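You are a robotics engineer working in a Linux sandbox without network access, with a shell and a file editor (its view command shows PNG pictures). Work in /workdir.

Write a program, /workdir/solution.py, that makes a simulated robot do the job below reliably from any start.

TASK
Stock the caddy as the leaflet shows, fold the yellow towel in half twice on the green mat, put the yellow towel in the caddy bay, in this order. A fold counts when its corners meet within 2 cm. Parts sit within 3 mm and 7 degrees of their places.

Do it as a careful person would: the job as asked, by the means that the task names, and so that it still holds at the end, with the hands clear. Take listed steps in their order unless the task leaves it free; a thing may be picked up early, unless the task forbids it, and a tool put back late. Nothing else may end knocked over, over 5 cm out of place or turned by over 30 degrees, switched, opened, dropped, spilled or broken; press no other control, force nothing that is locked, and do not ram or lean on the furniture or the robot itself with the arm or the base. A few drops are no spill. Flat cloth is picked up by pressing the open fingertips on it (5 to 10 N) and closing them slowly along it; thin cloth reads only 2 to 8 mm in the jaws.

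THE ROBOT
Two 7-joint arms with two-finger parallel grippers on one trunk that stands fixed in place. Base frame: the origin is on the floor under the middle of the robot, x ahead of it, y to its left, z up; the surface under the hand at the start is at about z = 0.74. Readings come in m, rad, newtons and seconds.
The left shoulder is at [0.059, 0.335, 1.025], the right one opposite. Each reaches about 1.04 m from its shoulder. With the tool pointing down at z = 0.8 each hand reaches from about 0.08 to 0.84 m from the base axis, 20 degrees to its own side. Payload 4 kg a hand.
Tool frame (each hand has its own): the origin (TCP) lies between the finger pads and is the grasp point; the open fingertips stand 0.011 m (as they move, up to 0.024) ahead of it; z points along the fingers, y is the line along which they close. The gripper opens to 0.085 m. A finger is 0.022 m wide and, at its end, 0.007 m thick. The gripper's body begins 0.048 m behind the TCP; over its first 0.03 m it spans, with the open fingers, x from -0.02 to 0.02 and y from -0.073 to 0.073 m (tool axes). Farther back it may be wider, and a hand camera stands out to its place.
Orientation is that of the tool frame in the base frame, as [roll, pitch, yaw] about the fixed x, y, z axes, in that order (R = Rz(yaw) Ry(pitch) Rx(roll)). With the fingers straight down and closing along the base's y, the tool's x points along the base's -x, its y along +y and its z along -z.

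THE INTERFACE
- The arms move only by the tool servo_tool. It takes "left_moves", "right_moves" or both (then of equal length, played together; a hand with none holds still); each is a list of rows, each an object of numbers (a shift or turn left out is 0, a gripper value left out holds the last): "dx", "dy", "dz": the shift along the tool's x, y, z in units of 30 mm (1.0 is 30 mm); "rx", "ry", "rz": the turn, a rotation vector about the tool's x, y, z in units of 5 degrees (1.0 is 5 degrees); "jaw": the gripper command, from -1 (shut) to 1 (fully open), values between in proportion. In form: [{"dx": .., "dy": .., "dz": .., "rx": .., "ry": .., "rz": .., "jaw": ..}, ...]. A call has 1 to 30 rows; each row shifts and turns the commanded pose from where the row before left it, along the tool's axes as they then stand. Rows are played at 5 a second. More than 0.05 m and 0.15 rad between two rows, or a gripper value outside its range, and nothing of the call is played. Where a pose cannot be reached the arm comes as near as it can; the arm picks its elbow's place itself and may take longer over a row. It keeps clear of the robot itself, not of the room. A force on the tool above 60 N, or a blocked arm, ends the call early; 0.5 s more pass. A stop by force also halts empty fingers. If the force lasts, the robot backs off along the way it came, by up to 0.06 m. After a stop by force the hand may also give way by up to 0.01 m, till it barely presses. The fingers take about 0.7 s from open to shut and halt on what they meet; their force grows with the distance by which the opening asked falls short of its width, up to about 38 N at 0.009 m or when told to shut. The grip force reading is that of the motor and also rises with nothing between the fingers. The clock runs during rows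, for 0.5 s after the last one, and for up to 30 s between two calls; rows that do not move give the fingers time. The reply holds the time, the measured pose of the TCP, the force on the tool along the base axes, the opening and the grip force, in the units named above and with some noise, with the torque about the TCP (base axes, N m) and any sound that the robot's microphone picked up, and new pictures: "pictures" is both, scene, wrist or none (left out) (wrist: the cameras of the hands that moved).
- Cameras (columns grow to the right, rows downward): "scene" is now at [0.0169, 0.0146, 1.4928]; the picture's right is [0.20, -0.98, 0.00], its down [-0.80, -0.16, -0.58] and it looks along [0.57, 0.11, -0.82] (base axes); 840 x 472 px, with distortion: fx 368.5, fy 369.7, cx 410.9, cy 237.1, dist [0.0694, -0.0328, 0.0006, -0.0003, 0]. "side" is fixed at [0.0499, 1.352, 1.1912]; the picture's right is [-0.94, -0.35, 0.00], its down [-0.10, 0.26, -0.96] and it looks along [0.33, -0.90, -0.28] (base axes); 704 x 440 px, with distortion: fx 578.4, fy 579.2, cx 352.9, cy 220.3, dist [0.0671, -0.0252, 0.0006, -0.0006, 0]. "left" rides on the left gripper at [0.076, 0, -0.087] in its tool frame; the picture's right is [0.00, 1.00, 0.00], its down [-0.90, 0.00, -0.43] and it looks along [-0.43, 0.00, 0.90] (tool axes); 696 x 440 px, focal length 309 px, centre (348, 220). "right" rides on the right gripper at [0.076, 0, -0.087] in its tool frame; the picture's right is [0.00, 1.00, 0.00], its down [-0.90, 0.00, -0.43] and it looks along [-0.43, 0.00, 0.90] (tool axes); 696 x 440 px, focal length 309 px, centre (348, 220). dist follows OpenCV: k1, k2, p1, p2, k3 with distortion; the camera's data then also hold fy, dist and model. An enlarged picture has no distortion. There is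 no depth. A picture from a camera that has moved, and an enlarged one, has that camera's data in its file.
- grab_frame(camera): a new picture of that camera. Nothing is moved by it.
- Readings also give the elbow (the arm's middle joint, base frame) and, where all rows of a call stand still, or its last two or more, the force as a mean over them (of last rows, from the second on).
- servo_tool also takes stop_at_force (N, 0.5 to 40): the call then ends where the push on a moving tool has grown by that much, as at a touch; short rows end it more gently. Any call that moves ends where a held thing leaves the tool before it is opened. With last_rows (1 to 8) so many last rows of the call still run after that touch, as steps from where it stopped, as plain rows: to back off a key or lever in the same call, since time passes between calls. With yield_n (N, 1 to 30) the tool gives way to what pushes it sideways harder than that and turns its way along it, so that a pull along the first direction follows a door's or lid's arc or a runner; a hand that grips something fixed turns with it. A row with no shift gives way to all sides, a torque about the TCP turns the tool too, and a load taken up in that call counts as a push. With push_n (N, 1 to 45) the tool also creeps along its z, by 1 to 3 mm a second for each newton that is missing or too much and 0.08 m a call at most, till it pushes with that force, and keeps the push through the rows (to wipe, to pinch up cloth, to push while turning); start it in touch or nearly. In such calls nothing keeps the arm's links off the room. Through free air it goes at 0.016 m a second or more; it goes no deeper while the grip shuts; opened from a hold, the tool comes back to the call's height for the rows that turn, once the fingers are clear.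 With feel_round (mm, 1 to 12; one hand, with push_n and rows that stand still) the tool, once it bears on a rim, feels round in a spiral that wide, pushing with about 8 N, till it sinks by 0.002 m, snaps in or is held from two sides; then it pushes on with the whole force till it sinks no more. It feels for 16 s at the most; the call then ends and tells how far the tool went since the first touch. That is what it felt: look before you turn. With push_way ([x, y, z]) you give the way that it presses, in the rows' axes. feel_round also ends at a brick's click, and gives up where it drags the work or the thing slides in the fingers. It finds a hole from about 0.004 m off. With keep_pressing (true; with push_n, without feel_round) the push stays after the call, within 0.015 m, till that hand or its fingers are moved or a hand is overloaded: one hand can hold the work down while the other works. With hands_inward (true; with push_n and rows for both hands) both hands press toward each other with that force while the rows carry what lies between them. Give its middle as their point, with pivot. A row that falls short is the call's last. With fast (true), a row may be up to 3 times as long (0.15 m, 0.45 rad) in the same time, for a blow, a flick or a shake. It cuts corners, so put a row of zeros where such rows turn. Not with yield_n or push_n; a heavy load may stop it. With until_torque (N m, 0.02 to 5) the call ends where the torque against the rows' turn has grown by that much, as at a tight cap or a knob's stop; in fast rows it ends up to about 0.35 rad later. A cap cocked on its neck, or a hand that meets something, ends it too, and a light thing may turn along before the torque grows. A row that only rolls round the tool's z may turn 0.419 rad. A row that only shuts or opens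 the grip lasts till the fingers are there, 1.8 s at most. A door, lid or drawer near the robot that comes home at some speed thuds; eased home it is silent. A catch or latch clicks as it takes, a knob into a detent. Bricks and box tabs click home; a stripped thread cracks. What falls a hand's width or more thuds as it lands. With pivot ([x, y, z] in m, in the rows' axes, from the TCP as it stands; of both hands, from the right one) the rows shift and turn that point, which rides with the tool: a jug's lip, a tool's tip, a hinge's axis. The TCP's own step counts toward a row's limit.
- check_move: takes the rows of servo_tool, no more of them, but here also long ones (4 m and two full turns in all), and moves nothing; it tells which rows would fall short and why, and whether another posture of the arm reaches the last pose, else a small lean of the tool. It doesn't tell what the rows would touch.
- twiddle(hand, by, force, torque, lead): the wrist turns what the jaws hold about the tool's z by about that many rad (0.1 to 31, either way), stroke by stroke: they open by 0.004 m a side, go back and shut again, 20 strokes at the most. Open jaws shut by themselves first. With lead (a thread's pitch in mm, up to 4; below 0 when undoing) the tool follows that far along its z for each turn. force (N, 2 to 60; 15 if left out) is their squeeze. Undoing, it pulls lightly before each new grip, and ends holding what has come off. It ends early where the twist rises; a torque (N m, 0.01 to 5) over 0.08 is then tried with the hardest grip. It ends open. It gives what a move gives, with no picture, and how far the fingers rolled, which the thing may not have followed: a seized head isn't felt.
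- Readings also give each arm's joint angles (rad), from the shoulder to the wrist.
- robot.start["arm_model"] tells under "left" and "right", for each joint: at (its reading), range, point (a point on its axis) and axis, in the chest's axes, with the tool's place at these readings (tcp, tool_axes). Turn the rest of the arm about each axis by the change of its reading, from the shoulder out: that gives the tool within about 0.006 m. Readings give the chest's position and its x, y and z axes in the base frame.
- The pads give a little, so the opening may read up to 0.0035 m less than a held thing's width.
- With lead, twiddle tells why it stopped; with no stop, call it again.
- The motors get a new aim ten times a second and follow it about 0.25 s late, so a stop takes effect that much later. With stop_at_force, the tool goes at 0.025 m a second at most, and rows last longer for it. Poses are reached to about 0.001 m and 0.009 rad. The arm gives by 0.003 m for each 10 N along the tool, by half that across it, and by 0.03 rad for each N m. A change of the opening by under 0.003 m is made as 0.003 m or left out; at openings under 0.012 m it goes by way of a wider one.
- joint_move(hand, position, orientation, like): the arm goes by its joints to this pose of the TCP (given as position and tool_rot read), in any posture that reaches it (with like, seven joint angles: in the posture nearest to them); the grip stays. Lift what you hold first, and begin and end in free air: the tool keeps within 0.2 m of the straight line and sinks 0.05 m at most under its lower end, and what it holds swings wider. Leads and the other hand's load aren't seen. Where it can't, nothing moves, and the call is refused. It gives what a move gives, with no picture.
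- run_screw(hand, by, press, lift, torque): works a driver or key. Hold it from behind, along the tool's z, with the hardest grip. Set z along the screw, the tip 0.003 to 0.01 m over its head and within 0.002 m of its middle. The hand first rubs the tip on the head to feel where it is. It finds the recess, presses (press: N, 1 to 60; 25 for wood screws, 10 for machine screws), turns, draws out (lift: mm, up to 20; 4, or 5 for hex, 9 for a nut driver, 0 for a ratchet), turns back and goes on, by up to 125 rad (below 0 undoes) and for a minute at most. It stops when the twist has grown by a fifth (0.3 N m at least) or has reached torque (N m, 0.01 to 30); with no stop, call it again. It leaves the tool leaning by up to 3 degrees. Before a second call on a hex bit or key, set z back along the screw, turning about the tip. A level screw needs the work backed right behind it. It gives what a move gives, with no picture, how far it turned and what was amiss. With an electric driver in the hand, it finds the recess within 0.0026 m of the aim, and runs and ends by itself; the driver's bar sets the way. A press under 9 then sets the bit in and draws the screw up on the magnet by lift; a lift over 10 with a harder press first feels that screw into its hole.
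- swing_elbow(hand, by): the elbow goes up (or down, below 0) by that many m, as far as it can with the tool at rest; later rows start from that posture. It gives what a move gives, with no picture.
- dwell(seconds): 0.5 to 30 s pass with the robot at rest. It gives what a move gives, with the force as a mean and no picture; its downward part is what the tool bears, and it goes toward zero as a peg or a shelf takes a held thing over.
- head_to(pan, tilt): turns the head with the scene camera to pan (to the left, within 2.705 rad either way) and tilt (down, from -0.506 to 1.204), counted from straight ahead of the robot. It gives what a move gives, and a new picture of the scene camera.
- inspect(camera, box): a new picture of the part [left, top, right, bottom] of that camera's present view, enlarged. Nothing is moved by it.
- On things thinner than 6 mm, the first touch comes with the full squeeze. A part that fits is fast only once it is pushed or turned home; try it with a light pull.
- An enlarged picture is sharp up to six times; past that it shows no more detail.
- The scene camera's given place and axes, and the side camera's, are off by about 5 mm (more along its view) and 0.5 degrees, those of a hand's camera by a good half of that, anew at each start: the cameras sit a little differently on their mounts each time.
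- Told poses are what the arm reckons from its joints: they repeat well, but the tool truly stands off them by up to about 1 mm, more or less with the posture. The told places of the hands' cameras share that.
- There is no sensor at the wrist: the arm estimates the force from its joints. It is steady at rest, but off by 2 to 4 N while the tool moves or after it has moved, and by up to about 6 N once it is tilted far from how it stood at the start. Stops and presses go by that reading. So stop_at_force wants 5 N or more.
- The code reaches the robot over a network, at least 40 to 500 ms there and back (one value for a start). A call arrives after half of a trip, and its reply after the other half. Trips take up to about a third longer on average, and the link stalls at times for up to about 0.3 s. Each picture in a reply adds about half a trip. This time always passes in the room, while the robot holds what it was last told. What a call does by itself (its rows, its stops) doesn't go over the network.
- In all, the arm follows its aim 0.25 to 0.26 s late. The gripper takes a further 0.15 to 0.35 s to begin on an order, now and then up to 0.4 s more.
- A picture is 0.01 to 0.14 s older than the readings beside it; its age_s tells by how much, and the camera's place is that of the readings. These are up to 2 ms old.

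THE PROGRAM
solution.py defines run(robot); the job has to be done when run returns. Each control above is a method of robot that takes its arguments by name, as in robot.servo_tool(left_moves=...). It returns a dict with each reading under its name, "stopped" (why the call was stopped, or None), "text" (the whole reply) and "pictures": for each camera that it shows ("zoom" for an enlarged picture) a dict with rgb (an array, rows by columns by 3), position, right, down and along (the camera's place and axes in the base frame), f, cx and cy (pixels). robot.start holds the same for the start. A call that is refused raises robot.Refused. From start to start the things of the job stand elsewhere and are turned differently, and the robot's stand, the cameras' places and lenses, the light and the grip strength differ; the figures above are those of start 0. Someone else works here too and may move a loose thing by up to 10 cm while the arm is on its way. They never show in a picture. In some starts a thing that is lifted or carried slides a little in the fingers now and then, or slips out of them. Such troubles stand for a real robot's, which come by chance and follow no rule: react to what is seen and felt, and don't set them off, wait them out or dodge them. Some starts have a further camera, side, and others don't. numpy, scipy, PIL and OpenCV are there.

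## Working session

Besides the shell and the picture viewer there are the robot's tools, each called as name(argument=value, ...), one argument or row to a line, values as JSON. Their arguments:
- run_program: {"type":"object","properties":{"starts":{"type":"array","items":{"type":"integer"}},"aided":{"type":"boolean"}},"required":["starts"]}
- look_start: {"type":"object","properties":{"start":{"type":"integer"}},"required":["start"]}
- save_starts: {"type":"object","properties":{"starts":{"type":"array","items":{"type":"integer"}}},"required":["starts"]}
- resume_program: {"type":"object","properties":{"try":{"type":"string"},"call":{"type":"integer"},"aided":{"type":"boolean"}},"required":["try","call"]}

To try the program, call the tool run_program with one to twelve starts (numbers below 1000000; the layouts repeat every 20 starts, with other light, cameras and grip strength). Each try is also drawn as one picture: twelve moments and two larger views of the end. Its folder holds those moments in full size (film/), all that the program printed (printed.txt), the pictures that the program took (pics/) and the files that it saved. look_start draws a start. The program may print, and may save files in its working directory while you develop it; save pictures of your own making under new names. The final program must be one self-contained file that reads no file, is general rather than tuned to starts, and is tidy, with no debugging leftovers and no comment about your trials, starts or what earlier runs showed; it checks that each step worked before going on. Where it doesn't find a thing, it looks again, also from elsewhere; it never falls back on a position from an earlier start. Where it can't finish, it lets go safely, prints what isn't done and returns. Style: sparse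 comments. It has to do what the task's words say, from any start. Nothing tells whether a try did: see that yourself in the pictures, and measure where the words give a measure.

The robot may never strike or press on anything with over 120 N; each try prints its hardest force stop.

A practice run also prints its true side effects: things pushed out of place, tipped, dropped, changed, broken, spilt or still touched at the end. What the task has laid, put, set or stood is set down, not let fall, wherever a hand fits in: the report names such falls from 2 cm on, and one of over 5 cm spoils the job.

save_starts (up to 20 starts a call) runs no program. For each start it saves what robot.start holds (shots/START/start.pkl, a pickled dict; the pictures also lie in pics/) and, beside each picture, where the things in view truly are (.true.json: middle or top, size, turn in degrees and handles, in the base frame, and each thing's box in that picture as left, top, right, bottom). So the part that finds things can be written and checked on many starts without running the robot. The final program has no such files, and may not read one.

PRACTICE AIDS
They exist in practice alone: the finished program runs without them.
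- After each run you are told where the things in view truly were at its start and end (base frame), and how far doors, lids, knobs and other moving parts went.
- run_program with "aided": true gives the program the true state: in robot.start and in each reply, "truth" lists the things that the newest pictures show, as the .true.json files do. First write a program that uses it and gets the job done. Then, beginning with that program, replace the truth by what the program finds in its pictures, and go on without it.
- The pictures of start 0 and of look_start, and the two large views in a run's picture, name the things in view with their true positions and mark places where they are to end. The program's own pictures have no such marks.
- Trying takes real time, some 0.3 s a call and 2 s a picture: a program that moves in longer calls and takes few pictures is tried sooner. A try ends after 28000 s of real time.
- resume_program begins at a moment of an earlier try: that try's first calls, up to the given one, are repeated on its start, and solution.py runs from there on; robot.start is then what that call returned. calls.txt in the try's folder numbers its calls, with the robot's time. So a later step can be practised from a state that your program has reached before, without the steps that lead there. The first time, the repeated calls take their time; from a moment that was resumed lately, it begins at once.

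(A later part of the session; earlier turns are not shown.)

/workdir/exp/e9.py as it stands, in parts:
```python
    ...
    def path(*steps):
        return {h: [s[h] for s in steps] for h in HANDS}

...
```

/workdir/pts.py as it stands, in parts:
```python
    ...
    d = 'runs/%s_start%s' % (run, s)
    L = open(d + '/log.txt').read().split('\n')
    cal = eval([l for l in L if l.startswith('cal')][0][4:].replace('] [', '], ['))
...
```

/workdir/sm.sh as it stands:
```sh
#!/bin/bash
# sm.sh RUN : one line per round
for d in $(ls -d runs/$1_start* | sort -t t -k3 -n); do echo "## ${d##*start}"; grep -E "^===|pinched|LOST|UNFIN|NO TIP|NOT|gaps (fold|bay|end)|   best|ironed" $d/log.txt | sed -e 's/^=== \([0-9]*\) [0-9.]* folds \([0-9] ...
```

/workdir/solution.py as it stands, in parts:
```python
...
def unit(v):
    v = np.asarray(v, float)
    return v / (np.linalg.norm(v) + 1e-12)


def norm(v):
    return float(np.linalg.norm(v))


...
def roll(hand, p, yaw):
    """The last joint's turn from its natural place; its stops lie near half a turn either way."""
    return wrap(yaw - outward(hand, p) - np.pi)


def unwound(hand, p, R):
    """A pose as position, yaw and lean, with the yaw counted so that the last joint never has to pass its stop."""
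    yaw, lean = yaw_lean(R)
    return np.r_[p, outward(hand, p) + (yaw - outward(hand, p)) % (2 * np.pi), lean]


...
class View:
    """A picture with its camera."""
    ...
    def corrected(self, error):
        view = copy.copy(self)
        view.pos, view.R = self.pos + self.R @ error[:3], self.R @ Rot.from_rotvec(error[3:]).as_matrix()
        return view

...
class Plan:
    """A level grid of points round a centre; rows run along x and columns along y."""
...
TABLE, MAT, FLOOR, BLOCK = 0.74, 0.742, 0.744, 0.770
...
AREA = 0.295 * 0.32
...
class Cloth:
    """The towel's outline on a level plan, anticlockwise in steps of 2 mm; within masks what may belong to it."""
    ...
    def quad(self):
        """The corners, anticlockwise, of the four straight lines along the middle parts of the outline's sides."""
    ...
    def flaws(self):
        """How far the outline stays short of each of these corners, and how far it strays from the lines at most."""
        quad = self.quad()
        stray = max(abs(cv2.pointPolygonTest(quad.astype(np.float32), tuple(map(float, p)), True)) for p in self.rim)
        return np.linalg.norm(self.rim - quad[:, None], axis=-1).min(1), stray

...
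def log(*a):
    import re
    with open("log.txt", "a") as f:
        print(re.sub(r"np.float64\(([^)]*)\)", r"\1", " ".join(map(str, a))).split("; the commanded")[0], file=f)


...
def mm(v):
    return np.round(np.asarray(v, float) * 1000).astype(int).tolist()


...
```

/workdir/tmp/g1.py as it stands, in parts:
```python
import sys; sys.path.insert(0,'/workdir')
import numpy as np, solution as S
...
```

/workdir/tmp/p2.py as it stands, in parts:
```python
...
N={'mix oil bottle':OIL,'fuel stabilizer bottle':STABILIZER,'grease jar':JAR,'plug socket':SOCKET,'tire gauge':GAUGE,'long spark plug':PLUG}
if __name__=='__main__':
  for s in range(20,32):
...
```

```bash
cd /workdir; cat > tmp/ds.py <<'EOF'
# ds.py RUN... : collects survey outlines with true corners in tmp/ds_RUN.pkl
import sys, json, glob, pickle, re
sys.path.insert(0, '/workdir')
import numpy as np, cv2
import solution as S
def pic(path):
    d = json.load(open(path[:-4] + '.json')); d['rgb'] = cv2.imread(path)[:, :, ::-1]
    return d
for run in sys.argv[1:]:
    out = []
    for d in sorted(glob.glob('runs/%s_start*' % run), key=lambda s: int(s.split('start')[1])):
        L = open(d + '/log.txt').read().split('\n')
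        m, c, mat = eval([l for l in L if l.startswith('cal')][0][4:].replace('] [', '], ['))
        rounds = [l for l in L if l.startswith('===')]
        fs = []
        for p in sorted(glob.glob(d + '/pics/*_left.json')):
            if '.true' in p: continue
            j = json.load(open(p))
            if j['position'][2] > 1.15 and j['along'][2] < -0.99 and S.norm(np.subtract(j['position'][:2], mat)) < 0.15 and not p.endswith('000_left.json'): fs.append(p[:-5] + '.png')
        if len(fs) != len(rounds): print(d, len(fs), len(rounds)); continue
        for f, l in zip(fs, rounds):
            v = S.View(pic(f)).corrected(np.array(m[0]))
            cl = S.Cloth(v, np.array(mat), S.Plan(mat, 0.36, 0.0015, S.MAT + 0.003))
            w = l.split()
            out.append(dict(run=d[5:], round=int(w[1]), folds=int(w[4]), file=f, mount=m[0], mat=mat, rim=cl.rim, area=cl.area, centre=cl.centre, true=np.array(eval(l[l.index('[['):])) / 1000))
    pickle.dump(out, open('tmp/ds_%s.pkl' % run, 'wb')); print(run, len(out))
EOF
python3 tmp/ds.py 055 060 065
cat > tmp/d1.py <<'EOF'
import sys, pickle
sys.path.insert(0, '/workdir')
import numpy as np, cv2
from solution import *
def cloth(d):
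    c = Cloth.__new__(Cloth); c.rim, c.area, c.centre, c.found = d['rim'], d['area'], d['centre'], True
    return c
def load(*runs):
    return [d for r in runs for d in pickle.load(open('/workdir/tmp/ds_%s.pkl' % r, 'rb'))]
def blunt(c, a=8, b=30):
    out = []
    for q in c.quad():
        i = np.argmax(c.rim @ unit(q - c.centre))
        i = np.linalg.norm(c.rim - q, axis=1).argmin()
        r = np.roll(c.rim, -i, 0); lines = []
        for part in (r[a:b], r[-b:-a]):
            vx, vy, x, y = cv2.fitLine(part.astype(np.float32), cv2.DIST_L2, 0, 1e-4, 1e-4).ravel()
            lines.append(np.cross((x, y, 1), (x + vx, y + vy, 1)))
        p = np.cross(*lines); p = p[:2] / p[2]
        out.append((np.linalg.norm(c.rim - p, axis=1).min(), r[0], p))
    return out
if __name__ == '__main__':
    for d in load(*sys.argv[1:]):
        c = cloth(d); share = c.area / AREA
        if share > 0.93:
            short, stray = c.flaws(); q = c.quad()
            B = blunt(c)
            row = []
            for k in range(4):
                t = d['true'][np.linalg.norm(d['true'][:, :2] - B[k][2], axis=1).argmin()]
                row.append('r%2d z%2d s%2d b%2d' % (mm(norm(t[:2] - B[k][2])), mm(t[2] - MAT), mm(short[k]), mm(B[k][0])))
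            sides = np.linalg.norm(q - np.roll(q, 1, 0), axis=1)
            print(d['run'].replace('_start', ':'), d['round'], '%.2f' % share, mm(stray), mm(sides), ' | '.join(row))
EOF
python3 tmp/d1.py 055 060 065
```

```text
055 104
060 132
065 165
055:0 5 0.94 28 [292, 294, 338, 273] r27 z15 s22 b12 | r 6 z 1 s 9 b 6 | r 7 z17 s 7 b 0 | r12 z17 s 2 b 4
055:0 7 0.98 27 [280, 307, 302, 322] r 3 z13 s 1 b 1 | r31 z15 s24 b16 | r 2 z 3 s 7 b 0 | r 5 z13 s 6 b 1
055:0 8 0.98 27 [280, 307, 301, 321] r 3 z13 s 1 b 1 | r29 z15 s25 b15 | r 2 z 3 s10 b 4 | r 5 z13 s 7 b 1
055:0 9 0.98 27 [280, 307, 301, 322] r 3 z13 s 1 b 1 | r29 z15 s24 b14 | r 3 z 3 s 8 b 1 | r 5 z13 s 7 b 1
055:0 10 0.98 28 [303, 303, 330, 276] r32 z16 s24 b17 | r 3 z 1 s 9 b 2 | r 2 z 9 s 3 b 1 | r 4 z 9 s 1 b 1
055:1 4 0.98 9 [279, 327, 296, 308] r 1 z 1 s 3 b 4 | r 3 z13 s 8 b 3 | r 9 z 7 s 2 b 5 | r 6 z15 s 1 b 1
055:2 3 1.01 19 [286, 328, 295, 316] r25 z 1 s15 b15 | r 3 z 1 s 6 b 4 | r 7 z13 s 5 b 1 | r10 z 9 s 4 b 2
055:2 4 1.01 5 [318, 300, 323, 290] r 6 z 6 s 3 b 2 | r 3 z 1 s 5 b 5 | r13 z 1 s 3 b 2 | r15 z 3 s 3 b 3
055:3 4 0.96 10 [318, 293, 290, 297] r 9 z12 s 4 b 6 | r 9 z13 s 8 b 5 | r27 z 6 s 2 b 4 | r16 z25 s 3 b 5
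055:4 3 0.93 9 [292, 283, 296, 309] r43 z 4 s 2 b 3 | r11 z17 s13 b 6 | r 3 z 1 s 4 b 4 | r28 z26 s 3 b12
055:5 6 1.01 7 [300, 320, 295, 320] r 6 z11 s 1 b 2 | r12 z17 s10 b10 | r 2 z 1 s 3 b 2 | r21 z 1 s10 b 9
055:6 2 1.04 9 [327, 300, 328, 295] r 5 z 1 s 4 b 4 | r 5 z 5 s 7 b 3 | r14 z12 s11 b 8 | r 5 z 1 s 8 b 5
055:7 3 0.95 20 [297, 300, 304, 288] r12 z 6 s15 b13 | r 1 z 1 s 5 b 2 | r18 z15 s 1 b 2 | r30 z 3 s 4 b 7
055:7 4 0.96 11 [299, 300, 309, 286] r12 z 6 s15 b12 | r 2 z 1 s 6 b 3 | r 9 z13 s 7 b 1 | r38 z 9 s 1 b 5
055:8 7 0.95 17 [260, 327, 284, 319] r 5 z 1 s10 b 4 | r 3 z 1 s 6 b 3 | r20 z 1 s 2 b 5 | r27 z 1 s 1 b 4
055:8 9 0.93 13 [259, 326, 278, 320] r 3 z 1 s 9 b 1 | r 3 z 1 s 6 b 3 | r21 z 1 s 1 b 5 | r38 z 1 s 1 b10
055:9 6 1.00 12 [320, 289, 324, 297] r 8 z16 s 6 b 1 | r 4 z 5 s 7 b 6 | r15 z 1 s18 b 6 | r11 z16 s 4 b 4
055:9 7 0.99 9 [316, 290, 327, 290] r 7 z18 s 5 b 1 | r 2 z 6 s 7 b 3 | r 5 z 1 s13 b 5 | r 9 z12 s 5 b 4
055:10 3 1.01 20 [287, 310, 300, 330] r10 z12 s 2 b 2 | r 7 z 8 s 7 b 7 | r 4 z 1 s 9 b 5 | r13 z 2 s10 b 9
055:10 4 1.03 10 [297, 312, 301, 331] r 4 z 4 s 5 b 4 | r 3 z 1 s 5 b 4 | r12 z13 s 9 b 8 | r10 z14 s 4 b 2
055:11 8 0.96 26 [290, 300, 334, 278] r 5 z 9 s 6 b 3 | r 5 z 1 s13 b 4 | r14 z16 s11 b 7 | r 3 z15 s 0 b 2
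055:11 9 1.03 14 [325, 301, 317, 297] r 5 z15 s 2 b 1 | r11 z 1 s 8 b 8 | r 7 z14 s 3 b 2 | r 4 z 4 s 7 b 7
060:2 6 0.94 24 [266, 323, 261, 332] r 6 z 1 s 4 b 1 | r12 z 1 s 0 b15 | r 2 z 1 s 5 b 1 | r 4 z 1 s 6 b 3
060:2 8 0.95 18 [329, 270, 325, 266] r14 z 1 s11 b 9 | r23 z 1 s 6 b 8 | r13 z 1 s 2 b16 | r 0 z 1 s 5 b 3
060:2 10 0.93 18 [259, 318, 268, 337] r10 z 1 s 2 b 9 | r 9 z 1 s 1 b12 | r 4 z 1 s 7 b 4 | r15 z 1 s10 b 6
060:3 9 0.93 20 [284, 293, 299, 302] r13 z 9 s 5 b 9 | r 4 z 1 s 5 b 5 | r 6 z15 s13 b 1 | r16 z 1 s 3 b17
060:6 7 0.97 9 [317, 289, 301, 300] r 4 z 5 s 2 b 5 | r 5 z 4 s 4 b13 | r 4 z 2 s11 b 1 | r 5 z 5 s 7 b 4
060:6 8 0.94 16 [298, 300, 286, 298] r 2 z 4 s 3 b 3 | r 2 z 2 s 4 b 1 | r32 z 3 s11 b 9 | r 6 z 2 s 7 b 6
060:6 9 0.96 25 [301, 285, 293, 309] r 5 z 7 s 4 b 4 | r10 z 1 s 1 b 7 | r18 z 1 s 9 b21 | r 5 z 6 s 6 b 3
060:8 8 0.97 12 [306, 293, 308, 297] r13 z 1 s 3 b15 | r15 z10 s 8 b16 | r 4 z 1 s 6 b 4 | r 5 z 1 s 4 b 6
060:11 7 0.94 15 [301, 285, 298, 300] r 7 z 6 s 1 b 7 | r15 z18 s 9 b10 | r 5 z 4 s 4 b 3 | r11 z 1 s20 b10
060:11 8 0.96 17 [300, 298, 299, 296] r 5 z 6 s 5 b 4 | r17 z18 s11 b 9 | r11 z 1 s 2 b11 | r23 z 1 s 9 b17
060:11 9 0.96 25 [311, 293, 282, 302] r10 z 6 s 2 b12 | r20 z14 s 1 b13 | r 6 z 4 s 1 b 4 | r11 z 1 s12 b10
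060:11 10 0.97 16 [300, 299, 300, 299] r 4 z 6 s 4 b 4 | r14 z18 s 9 b 7 | r15 z 1 s 2 b15 | r14 z 1 s 9 b14
065:0 3 0.98 20 [302, 330, 281, 313] r 2 z 2 s 3 b 3 | r32 z20 s26 b 2 | r 4 z12 s 3 b 1 | r 3 z 2 s11 b 5
065:0 4 1.01 9 [301, 332, 285, 312] r 3 z 2 s 4 b 3 | r10 z21 s 7 b 2 | r 6 z14 s 7 b 1 | r 2 z 2 s 7 b 3
065:0 13 0.95 20 [319, 280, 306, 293] r29 z17 s14 b11 | r14 z23 s 3 b 4 | r 6 z 9 s 3 b 5 | r18 z 6 s18 b 2
065:0 14 0.95 11 [318, 278, 304, 297] r22 z21 s10 b14 | r14 z23 s 3 b 4 | r 5 z 9 s 3 b 4 | r11 z 1 s10 b 2
065:0 15 0.95 8 [313, 279, 307, 294] r22 z21 s11 b14 | r10 z23 s 5 b 2 | r 6 z 9 s 3 b 4 | r 8 z 1 s 8 b 4
065:1 7 0.94 14 [270, 301, 339, 289] r 5 z 2 s 5 b 5 | r 1 z 2 s 6 b 4 | r 2 z 2 s19 b 4 | r47 z11 s 5 b 2
065:1 8 1.00 6 [324, 299, 316, 288] r 5 z 2 s 4 b 5 | r 1 z 2 s 6 b 4 | r 2 z 1 s 0 b 2 | r20 z23 s 9 b 5
065:1 9 1.00 6 [322, 301, 318, 287] r 5 z 1 s 5 b 6 | r 1 z 2 s 6 b 4 | r 1 z 1 s 1 b 3 | r21 z23 s 8 b 6
065:2 2 0.97 22 [329, 294, 316, 270] r40 z17 s32 b15 | r 2 z 1 s 7 b 3 | r 3 z 1 s 9 b 1 | r13 z18 s 6 b 4
065:2 3 0.98 14 [325, 282, 320, 286] r 9 z15 s 4 b 3 | r 5 z 1 s 7 b 4 | r19 z 1 s 7 b 4 | r12 z15 s 6 b 5
065:2 4 1.02 9 [286, 327, 303, 324] r 8 z13 s 1 b 2 | r 6 z 1 s 7 b 3 | r 5 z20 s13 b 3 | r 8 z12 s 3 b 2
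065:2 8 0.94 17 [266, 319, 281, 317] r15 z 1 s 2 b 9 | r15 z 1 s 3 b 3 | r 4 z15 s 3 b 2 | r12 z24 s 5 b 1
065:2 9 0.94 17 [266, 321, 287, 316] r16 z 3 s 2 b 8 | r15 z 1 s 8 b 3 | r 3 z15 s 3 b 2 | r12 z24 s 3 b 1
065:2 10 0.95 14 [270, 321, 286, 317] r16 z 1 s 1 b11 | r17 z 1 s 6 b 3 | r 4 z15 s 3 b 2 | r13 z22 s 6 b 2
065:2 11 1.03 6 [330, 300, 324, 289] r 4 z 1 s 9 b 5 | r 4 z 1 s 5 b 6 | r 5 z 1 s 4 b 2 | r28 z21 s 9 b12
065:3 9 0.97 26 [298, 332, 288, 287] r10 z16 s11 b 6 | r 7 z13 s 2 b 3 | r13 z19 s 8 b 4 | r17 z 2 s 9 b 1
065:3 10 0.97 15 [290, 328, 290, 300] r 9 z14 s 5 b 5 | r 4 z12 s 2 b 2 | r 4 z10 s 1 b 2 | r11 z 1 s 4 b 1
065:3 11 0.97 12 [289, 326, 288, 304] r 8 z14 s 5 b 5 | r 4 z12 s 3 b 1 | r 5 z10 s 3 b 2 | r17 z 1 s 7 b 5
065:3 12 0.96 27 [331, 264, 312, 293] r 4 z 1 s 5 b 5 | r11 z18 s 7 b 8 | r 9 z10 s 6 b 5 | r 3 z 1 s 6 b 4
065:3 13 0.98 23 [330, 274, 310, 292] r 4 z 1 s 5 b 5 | r 7 z11 s 2 b 5 | r 5 z 4 s 4 b 4 | r 2 z 1 s 8 b 4
065:3 14 0.99 13 [318, 294, 322, 283] r14 z 1 s10 b 2 | r19 z12 s13 b 9 | r 8 z16 s 1 b 5 | r 2 z 1 s 6 b 3
065:3 15 1.00 10 [313, 296, 328, 292] r17 z 1 s 6 b 2 | r14 z13 s14 b 9 | r 5 z16 s 2 b 2 | r 1 z 1 s 5 b 3
065:4 6 0.98 14 [298, 316, 285, 310] r 3 z 1 s 6 b 3 | r16 z17 s 6 b11 | r 3 z 6 s 1 b 2 | r 8 z12 s 9 b 5
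065:4 7 0.98 15 [298, 317, 285, 311] r 2 z 1 s 7 b 3 | r15 z17 s 5 b10 | r 7 z 4 s 4 b 5 | r 6 z12 s 5 b 3
065:4 8 1.00 8 [317, 284, 320, 303] r 7 z10 s 3 b 2 | r18 z 1 s12 b 5 | r 1 z 1 s 4 b 3 | r 4 z 1 s 7 b 4
065:4 9 1.01 6 [319, 288, 319, 302] r 5 z 6 s 2 b 5 | r 4 z 1 s 3 b 5 | r 1 z 1 s 4 b 3 | r 4 z 1 s 7 b 4
065:4 13 0.94 8 [299, 281, 293, 310] r 3 z 1 s 8 b 3 | r40 z 3 s 2 b 3 | r 6 z13 s 1 b 4 | r 9 z16 s 7 b 4
065:4 14 1.02 6 [300, 321, 291, 329] r 3 z 1 s 5 b 4 | r 2 z14 s 8 b 1 | r 3 z 9 s 2 b 1 | r 9 z16 s 7 b 4
065:5 3 1.03 10 [294, 325, 295, 330] r 6 z12 s 1 b 2 | r 7 z 1 s11 b 5 | r 2 z 1 s 5 b 3 | r11 z14 s 2 b 3
065:5 4 1.03 4 [324, 296, 330, 293] r 3 z 1 s 4 b 3 | r 3 z 1 s 6 b 3 | r12 z14 s 2 b 3 | r 5 z12 s 2 b 1
065:6 8 1.02 14 [314, 297, 332, 296] r 8 z12 s 3 b 2 | r13 z 1 s15 b 9 | r 7 z10 s 8 b 5 | r23 z 1 s20 b22
065:6 9 1.01 10 [318, 299, 323, 290] r 8 z11 s 2 b 4 | r21 z 1 s13 b10 | r 7 z 8 s 5 b 6 | r15 z 4 s11 b15
065:6 10 1.01 11 [318, 297, 323, 292] r 4 z 9 s 1 b 2 | r21 z 1 s13 b11 | r 7 z 9 s 5 b 6 | r15 z 1 s16 b17
065:6 11 0.97 23 [300, 332, 272, 302] r 3 z 1 s 9 b 3 | r 8 z10 s15 b 7 | r 8 z 8 s 2 b 0 | r22 z15 s10 b11
065:6 12 0.99 21 [297, 327, 273, 316] r 4 z 1 s 7 b 4 | r 6 z 7 s 7 b 5 | r 8 z 1 s 3 b 7 | r18 z18 s 6 b10
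065:6 13 0.99 21 [297, 327, 274, 316] r 4 z 1 s 8 b 4 | r 6 z 7 s 7 b 4 | r 6 z 1 s 2 b 7 | r18 z18 s 6 b10
065:6 14 0.99 21 [297, 327, 275, 316] r 2 z 1 s 6 b 3 | r 7 z 7 s 7 b 5 | r 8 z 1 s 1 b 8 | r19 z18 s 7 b10
065:6 15 1.00 9 [284, 328, 296, 315] r21 z 1 s13 b11 | r 2 z 6 s 7 b 2 | r 6 z 9 s 6 b 6 | r 1 z14 s 1 b 1
065:7 3 0.99 12 [287, 323, 292, 321] r 6 z 1 s 1 b 4 | r 7 z 8 s14 b 1 | r11 z16 s 5 b10 | r 7 z 1 s 7 b 5
065:7 4 1.01 12 [290, 325, 295, 318] r 5 z 1 s 1 b 3 | r 5 z 3 s 6 b 6 | r 5 z13 s 2 b 5 | r 6 z 1 s 8 b 4
065:8 6 0.99 18 [312, 300, 328, 287] r25 z23 s25 b 2 | r 1 z 1 s 8 b 4 | r 3 z 4 s 9 b 3 | r13 z13 s 1 b 3
065:8 7 1.00 11 [308, 301, 330, 287] r10 z18 s 1 b 2 | r 1 z 1 s 9 b 4 | r 4 z 4 s 9 b 3 | r 3 z 1 s 9 b 2
065:8 8 1.00 11 [309, 301, 330, 287] r10 z18 s 1 b 3 | r 1 z 1 s 8 b 2 | r 4 z 4 s 9 b 3 | r 2 z 1 s 9 b 1
065:8 9 1.02 14 [321, 298, 330, 289] r10 z18 s 1 b 2 | r 1 z 1 s 6 b 2 | r10 z 1 s16 b 1 | r 4 z 1 s 1 b 4
065:8 10 1.00 6 [332, 296, 317, 285] r 2 z 1 s 6 b 4 | r 5 z 2 s 7 b 5 | r16 z17 s 9 b10 | r10 z 9 s 7 b 5
065:8 14 1.03 6 [331, 297, 324, 294] r 6 z11 s 3 b 2 | r11 z14 s 6 b 6 | r 2 z 2 s 3 b 2 | r 6 z 1 s 9 b 4
065:8 15 1.04 7 [297, 324, 297, 331] r11 z14 s 5 b 6 | r 1 z 3 s 1 b 2 | r 7 z 1 s10 b 4 | r 6 z11 s 4 b 3
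065:9 11 1.01 8 [297, 313, 286, 331] r 2 z 1 s 2 b 5 | r 4 z15 s 1 b 1 | r19 z 1 s11 b11 | r18 z13 s12 b11
065:9 12 0.99 9 [294, 319, 296, 309] r 1 z 1 s 5 b 3 | r 3 z15 s 5 b 1 | r 3 z 1 s 2 b 2 | r14 z14 s 1 b 8
065:10 8 1.03 6 [299, 322, 296, 327] r11 z 1 s 7 b 9 | r 8 z 3 s 5 b 5 | r 6 z 9 s 6 b 3 | r 9 z11 s 4 b 3
065:11 4 0.93 22 [324, 239, 330, 297] r 2 z 1 s13 b 8 | r32 z-1 s 2 b18 | r 8 z 1 s11 b 5 | r 1 z 3 s 4 b 2
065:11 5 0.93 24 [325, 236, 329, 301] r 3 z 1 s13 b 7 | r33 z-1 s 1 b15 | r 6 z 1 s10 b 6 | r 1 z 3 s 5 b 2
065:11 6 1.00 6 [335, 296, 311, 282] r 4 z 6 s 8 b 3 | r13 z16 s 6 b 7 | r 4 z12 s 1 b 1 | r 7 z11 s 1 b 3
```

```bash
cd /workdir; grep -c "NO TIP" runs/065_*/log.txt runs/060_*/log.txt runs/055_*/log.txt | grep -v ":0"; ./sm.sh 065 130
```

```text
runs/065_start3/log.txt:1
runs/060_start5/log.txt:3
runs/060_start6/log.txt:1
runs/055_start0/log.txt:2
## 0
0 f0 0.26 [143,217] [49,30,10,2] 28  [2.9] 
1 f0 0.54 [248,320] [94,7,8,1] 46  w-n  [1.7,0.0] 
2 f0 0.53 [248,312] [91,8,4,1] 47  w-n  [2.3,2.] 
3 f0 0.98 [300,326] [25,28,10,3] 20 Il Il Il 
4 f0 1.01 [299,331] [5,12,8,3] 9  [2.,2.]  fold1 [((0,3),[6,-4,29]),((1,2),[-31,17,6])] 
5 f1 0.56 [181,311] [14,17,1,3] 15  [2.,2.] 
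6 f1 0.49 [182,290] [27,36,5,1] 30  w-n  [2.9,2.] 
7 f0 0.53 [176,310] [8,6,2,3] 8  w-n  [2.3,3.5] 
8 f0 0.56 [236,299] [22,2,1,67] 36  w1n  [1.7,3.5] 
9 f0 0.52 [213,300] [6,51,18,2] 35  w-n  [1.7,2.3] 
10 f0 0.76 [301,330] [3,136,32,20] 16   [1.7] 
11 f0 0.39 [147,395] [40,2,86,4] 30  w-n  [3.5,2.] 
12 f0 0.57 [211,428] [1,7,9,16] 12  w-n  [2.,3.5] 
13 f0 0.95 [291,330] [38,17,8,20] 19 Il Il 
14 f0 0.95 [293,324] [35,19,6,10] 11 Il 
15 f0 0.95 [294,317] [37,21,6,9] 8  w1T  [5.5,1.2] UNFINISHED the towel is not folded  end [((3,2),[265,-12,17]),((0,1),[279,38,12
## 1
0 f0 0.26 [151,219] [33,25,24,32] 28  [5.2] 
1 f0 0.27 [136,254] [13,38,3,5] 22  w1n  [4.4,2.] 
2 f0 0.29 [121,299] [33,3,26,2] 19   [6.8] 
3 f0 0.38 [143,332] [75,3,48,10] 51  w-n  [3.2,3.6] 
4 f0 0.74 [268,295] [63,98,23,5] 12  w1F  [2.,2.] 
5 f0 0.81 [277,293] [16,10,71,63] 25 Il Il 
6 f0 0.81 [276,295] [13,4,71,64] 23  w1F  [2.4,3.2] 
7 f0 0.94 [299,320] [6,4,21,58] 15 Il Il 
8 f0 1.00 [299,330] [14,3,14,9] 7 Il 
9 f0 1.00 [300,328] [16,3,15,10] 6  [2.4,2.4] LOST True [2.4,2.] 
10 f0 0.51 [156,332] [2,7,15,1] 11  w1n  [2.4,1.6] 
11 f0 0.45 [179,422] [19,95,62,1] 69   [3.6] 
12 f0 0.34 [118,416] [29,30,2,8] 33   [2.4] 
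13 f0 0.31 [99,411] [27,47,20,21] 31  w1n  [4.4,2.8] 
14 f0 0.30 [115,353] [0,22,16,23] 36  w1n  [3.2,2.8] 
15 f0 0.25 [108,423] [1,12,69,1] 41   [2.] UNFINISHED the towel is not folded  end [((3,2),[131,218,3]),((0,1),[128,78,6])] 
## 2
0 f0 0.20 [144,197] [8,2,32,18] 27  [2.9] 
1 f0 0.48 [163,390] [41,135,17,13] 65  w1n  [3.2,1.9] 
2 f0 0.97 [300,334] [29,17,20,7] 22 Il Il Il 
3 f0 0.98 [297,329] [3,18,22,7] 14  w1T  [2.4,2.4] 
4 f0 1.02 [301,330] [7,12,8,4] 9 Il 
5 f0 0.43 [168,352] [96,7,49,14] 46  w1n  [1.9,2.4] 
6 f0 0.57 [235,407] [36,5,4,1] 17  w1n  [9.6,2.4] 
7 f0 0.92 [287,328] [30,10,5,26] 12 Il Il Il 
8 f0 0.94 [292,325] [18,5,5,24] 17 Il 
9 f0 0.94 [293,325] [18,5,7,22] 17 Il 
10 f0 0.95 [292,327] [18,5,2,23] 14  w1T  [3.2,1.6] 
11 f0 1.02 [300,334] [9,5,15,7] 6  [2.9,2.4]  fold1 [((0,3),[8,0,2]),((1,2),[-5,-2,0])] 
12 f1 0.53 [172,301] [7,6,2,1] 8  [2.4,1.9] 
13 f1 0.48 [169,292] [18,21,1,2] 14  [3.2,2.9]  fold2 max 88 [(0,[0,0,1]),(1,[13,-16,1]),(2,[8,72,1]),(3,[28,42,18])] 
14 f2 0.30 [180,196] [6,6,31,14] 20  [2.4,3.5]  bay [((2,3),[-19,-17,11]),((1,0),[-57,98,7])]  end [((2,3),[19,-17,11]),((1,0),[57
## 3
0 f0 0.28 [183,193] [76,6,11,9] 30  [3.2] 
1 f0 0.35 [162,265] [8,24,29,16] 17  w1n  [1.6,1.9] 
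2 f0 0.52 [241,373] [6,10,2,12] 21  w1n  [2.4,2.4] 
3 f0 0.66 [271,310] [15,10,5,12] 55  w1n  [0.0,7.6] 
4 f0 0.66 [271,297] [14,12,1,6] 39  w-n  [1.9,4.] 
5 f0 0.87 [286,330] [36,10,9,29] 30 Il Il Il Il 
6 f0 0.91 [292,327] [36,13,8,23] 37 Il 
7 f0 0.92 [293,327] [37,14,7,19] 30  w1F NO TIP 
8 f0 0.92 [293,328] [38,14,7,19] 30  w-T  [2.9,2.4] 
9 f0 0.97 [299,326] [13,15,15,10] 26 Il Il Il Il 
10 f0 0.97 [293,327] [11,8,9,12] 15 Il 
11 f0 0.97 [294,328] [13,12,8,12] 12  w-T  [2.9,1.6] 
12 f0 0.96 [298,333] [4,16,23,10] 27 Il Il Il 
13 f0 0.98 [300,333] [5,5,20,10] 23  w-T  [1.9,2.4] 
14 f0 0.99 [295,324] [18,20,7,7] 14 Il Il 
15 f0 1.00 [298,327] [20,15,9,4] 10  w-T  [3.2,2.9] UNFINISHED the towel is not folded  end [((3,2),[-270,-24,17]),((0,1),[-277,5,
## 4
0 f0 0.22 [128,194] [17,3,40,21] 18  [4.4] 
1 f0 0.29 [140,286] [6,30,26,2] 19  w-n  [1.7,2.] 
2 f0 0.54 [294,324] [3,1,23,3] 14  w-n  [0.3,2.4] 
3 f0 0.53 [227,413] [3,13,4,1] 14  w-n  [2.,0.0] 
4 f0 0.53 [295,312] [2,1,18,9] 14  w-n  [0.0,1.7] 
5 f0 0.53 [297,301] [11,1,19,7] 13  w-n  [3.1,1.7] 
6 f0 0.98 [298,322] [17,19,9,7] 13 Il Il 
7 f0 0.98 [299,325] [17,22,6,7] 15  w-T  [2.,1.7] 
8 f0 1.00 [302,323] [11,23,10,5] 8 Il Il Il 
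9 f0 1.01 [303,327] [11,9,4,9] 6  [2.,2.7]  fold1 [((1,2),[-1,1,5]),((0,3),[0,4,2])] 
10 f1 0.53 [169,303] [10,5,2,1] 8  [2.4,2.] 
11 f1 0.47 [168,290] [26,15,1,1] 18  w-n  [2.4,2.] 
12 f0 0.58 [189,312] [10,5,6,4] 9  w-n  [2.4,2.4] 
13 f0 0.94 [301,317] [40,13,6,10] 8 Il Il Il 
14 f0 1.02 [302,328] [15,4,7,5] 6  [2.,2.7]  fold1 [((2,1),[-19,-15,12]),((3,0),[5,-14,18])] 
15 f1 0.54 [174,313] [19,10,2,2] 13  [2.,2.] UNFINISHED the towel is not folded  end [((2,1),[-63,27,5]),((3,0),[-3,-2,17])] 
## 5
0 f0 0.27 [148,224] [15,4,36,24] 23  [3.5] 
1 f0 0.40 [224,245] [41,31,25,6] 27  w1n  [2.9,1.7] 
2 f0 0.72 [246,299] [3,9,92,97] 16  w1T  [2.9,2.3] 
3 f0 1.03 [300,330] [14,6,4,3] 10 Il 
4 f0 1.03 [300,330] [6,6,3,3] 4  [2.9,2.9]  fold1 [((2,1),[-1,-8,1]),((3,0),[5,1,6])] 
5 f1 0.53 [171,301] [5,7,1,1] 6  [2.,2.3] 
6 f1 0.47 [171,289] [13,16,1,2] 12  [2.9,3.5]  fold2 [((1,0),[-10,4,2]),((2,3),[-16,22,0])] 
7 f2 0.31 [176,197] [11,42,2,19] 22  [3.2,1.7]  bay [((0,1),[-15,0,3]),((3,2),[-52,80,6])]  end [((0,1),[15,0,3]),((3,2),[52,80,6]
## 6
0 f0 0.25 [155,194] [17,11,17,16] 13  [3.6] 
1 f0 0.45 [192,352] [7,38,8,11] 19  w1n  [2.4,4.8] 
2 f0 0.85 [279,330] [4,38,86,36] 27 Il Il 
3 f0 0.81 [357,390] [30,85,0,49] 118 Il 
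4 f0 0.37 [190,261] [2,4,47,23] 27  w-n  [3.2,2.8] 
5 f0 0.40 [176,337] [1,6,2,134] 56  w1n  [2.4,2.8] 
6 f0 0.84 [286,322] [19,1,43,51] 14 Il Il 
7 f0 0.86 [292,321] [17,2,42,50] 13  w1F  [4.4,2.] 
8 f0 1.02 [303,329] [4,11,11,25] 14 Il Il Il 
9 f0 1.01 [300,333] [9,9,14,16] 10 Il Il 
10 f0 1.01 [299,332] [10,11,12,19] 11  w1T  [2.4,1.6] 
11 f0 0.97 [301,329] [23,29,13,4] 23 Il Il Il 
12 f0 0.99 [300,330] [8,10,18,9] 21 Il 
13 f0 0.99 [301,329] [7,8,19,9] 21 Il 
14 f0 0.99 [301,329] [7,8,19,8] 21  w1T  [2.4,8.] 
15 f0 1.00 [299,329] [7,20,8,14] 9 Il Il UNFINISHED the towel is not folded  end [((3,2),[271,5,13]),((0,1),[295,3,0])] 
## 7
0 f0 0.30 [163,232] [45,31,15,12] 29  [2.3] 
1 f0 0.46 [202,373] [30,82,33,22] 45  w-n  [2.3,0.0] 
2 f0 0.46 [202,354] [7,29,31,83] 45  w-n  [3.2,2.8] 
3 f0 0.99 [295,335] [14,12,5,15] 12 Il Il Il 
4 f0 1.01 [296,338] [5,9,4,12] 12  [2.1,2.1]  fold1 [((0,3),[-2,0,5]),((1,2),[0,3,8])] 
5 f1 0.54 [170,305] [7,7,2,2] 5  [2.3,2.3] 
6 f1 0.50 [171,294] [15,14,4,5] 11  [3.7,3.7]  fold2 [((3,2),[-41,-18,3]),((0,1),[-12,-9,0])] 
7 f2 0.32 [190,202] [6,23,37,7] 23  [2.8,3.2]  bay [((2,3),[-15,-60,4]),((0,1),[11,58,3])]  end [((2,3),[15,-60,4]),((0,1),[-11,58
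## 8
0 f0 0.26 [144,230] [19,2,51,13] 25  [3.6] 
1 f0 0.34 [169,259] [26,24,59,3] 32  w1n  [3.6,2.1] 
2 f0 0.86 [298,320] [3,45,92,20] 18 Il 
3 f0 0.88 [300,323] [7,42,90,18] 22  w1F  [0.0,0.0] 
4 f0 0.87 [301,323] [8,48,89,19] 26 Il 
5 f0 0.91 [301,322] [8,12,90,18] 20  w1T  [2.4,1.5] 
6 f0 0.99 [303,328] [29,5,18,17] 18 Il Il Il 
7 f0 1.00 [306,328] [2,5,17,11] 11 Il 
8 f0 1.00 [306,327] [3,4,16,11] 11  w1T  [0.0,2.4] 
9 f0 1.02 [304,332] [4,5,20,8] 14  w-T  [2.1,2.1] 
10 f0 1.00 [297,332] [7,10,26,5] 6  [2.4,2.4]  fold1 [((0,1),[-31,-10,0]),((3,2),[0,2,15])] 
11 f1 0.55 [167,336] [13,12,0,2] 15  [2.4,3.3] 
12 f1 0.46 [164,302] [37,15,1,1] 26  w-n  [2.7,2.4] 
13 f0 0.61 [178,343] [5,1,10,5] 8  w-n  [2.4,1.5] 
14 f0 1.03 [298,332] [4,7,9,7] 6 Il 
15 f0 1.04 [300,333] [5,8,6,6] 7  [2.4,6.9]  fold1 [((1,0),[7,2,15]),((2,3),[-1,3,0])] UNFINISHED the towel is not folded  end [((
## 9
0 f0 0.28 [149,239] [29,8,57,17] 27  [2.9] 
1 f0 0.34 [160,269] [18,39,41,9] 26  w-n  [3.1,2.3] 
2 f0 0.35 [168,295] [1,20,22,0] 20  w1n  [3.6,3.1] 
3 f0 0.50 [254,290] [4,16,26,16] 15  w1n  [2.3,2.1] 
4 f0 0.78 [295,310] [18,44,53,39] 30 Il Il Il Il 
5 f0 0.77 [297,299] [15,49,59,43] 37  w1F  [2.3,0.0109] 
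6 f0 0.77 [267,289] [5,44,69,47] 13  w1F  [2.3,5.2] 
7 f0 0.89 [300,302] [19,36,28,32] 12 Il Il Il Il 
8 f0 0.87 [292,296] [15,32,40,27] 6 Il Il Il 
9 f0 0.86 [290,323] [9,22,37,69] 20 Il 
10 f0 0.87 [288,322] [6,4,44,69] 35  w-T  [2.1,2.3] 
11 f0 1.01 [301,331] [6,12,9,13] 8 Il Il Il 
12 f0 0.99 [299,326] [5,6,10,15] 9  [2.3,2.9]  fold1 [((1,0),[-3,0,2]),((2,3),[6,0,13])] 
13 f1 0.52 [160,331] [10,11,1,3] 12  [2.3,2.9] 
14 f1 0.46 [158,306] [21,22,2,2] 16  [4.4,2.9]  fold2 max 62 [(0,[0,0,1]),(1,[-42,-45,9]),(2,[-60,-3,11]),(3,[-30,11,12])] 
15 f2 0.29 [170,189] [13,7,36,1] 20  [2.1,2.3]  bay [((1,0),[-61,41,4]),((2,3),[-97,-102,11])]  end [((1,0),[61,41,4]),((2,3),[97,
## 10
0 f0 0.23 [141,209] [9,31,28,30] 24  [3.2] 
1 f0 0.48 [184,354] [21,13,119,8] 45  w1n  [2.,2.] 
2 f0 0.65 [229,303] [22,16,9,5] 18  w-n  [4.3,2.3] 
3 f0 0.86 [297,298] [40,38,22,44] 21 Il Il Il Il 
4 f0 0.87 [290,295] [38,38,33,21] 15 Il 
5 f0 0.84 [292,294] [47,42,38,8] 15 Il Il 
6 f0 0.89 [296,300] [39,40,16,36] 19 Il Il 
7 f0 0.90 [296,302] [36,37,4,37] 18  w-T  [3.2,2.3] 
8 f0 1.03 [302,329] [7,9,4,12] 5  [2.3,2.9]  fold1 [((0,3),[-1,1,2]),((1,2),[-1,5,8])] 
9 f1 0.54 [170,305] [7,7,3,1] 5  [2.3,2.] 
10 f1 0.48 [171,292] [16,19,2,2] 14  [3.2,2.3]  fold2 [((3,2),[-8,18,4]),((1,0),[52,-97,1])] 
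11 f2 0.29 [166,218] [4,6,20,21] 15  [2.,2.3]  bay [((3,2),[68,101,2]),((1,0),[-2,-43,4])]  end [((3,2),[-68,101,2]),((1,0),[2,-43
## 11
0 f0 0.27 [149,235] [24,25,26,49] 23  [4.1] 
1 f0 0.36 [162,271] [5,14,62,34] 30   [4.3] 
2 f0 0.42 [182,361] [8,37,1,5] 19  w1n  [2.3,2.9] 
3 f0 0.61 [221,322] [4,7,33,20] 20  w-n  [9.9,2.3] 
4 f0 0.93 [292,329] [16,39,14,5] 22 Il Il 
5 f0 0.93 [294,330] [17,39,11,5] 24  w-T  [2.9,2.3] 
6 f0 1.00 [299,334] [5,21,16,0] 7  [2.3,2.3]  fold1 [((2,3),[7,-7,18]),((1,0),[2,1,12])] 
7 f1 0.53 [160,331] [8,11,2,2] 10  [2.3,2.] 
8 f1 0.50 [157,323] [17,13,4,2] 13  [3.5,9.3]  fold2 [((0,3),[39,-16,0]),((1,2),[36,23,20])] 
9 f2 0.33 [189,210] [2,48,7,4] 24  [2.9,2.3]  bay [((3,0),[174,-106,8]),((1,2),[11,58,2])]  end [((3,0),[-174,-106,8]),((1,2),[-11
```

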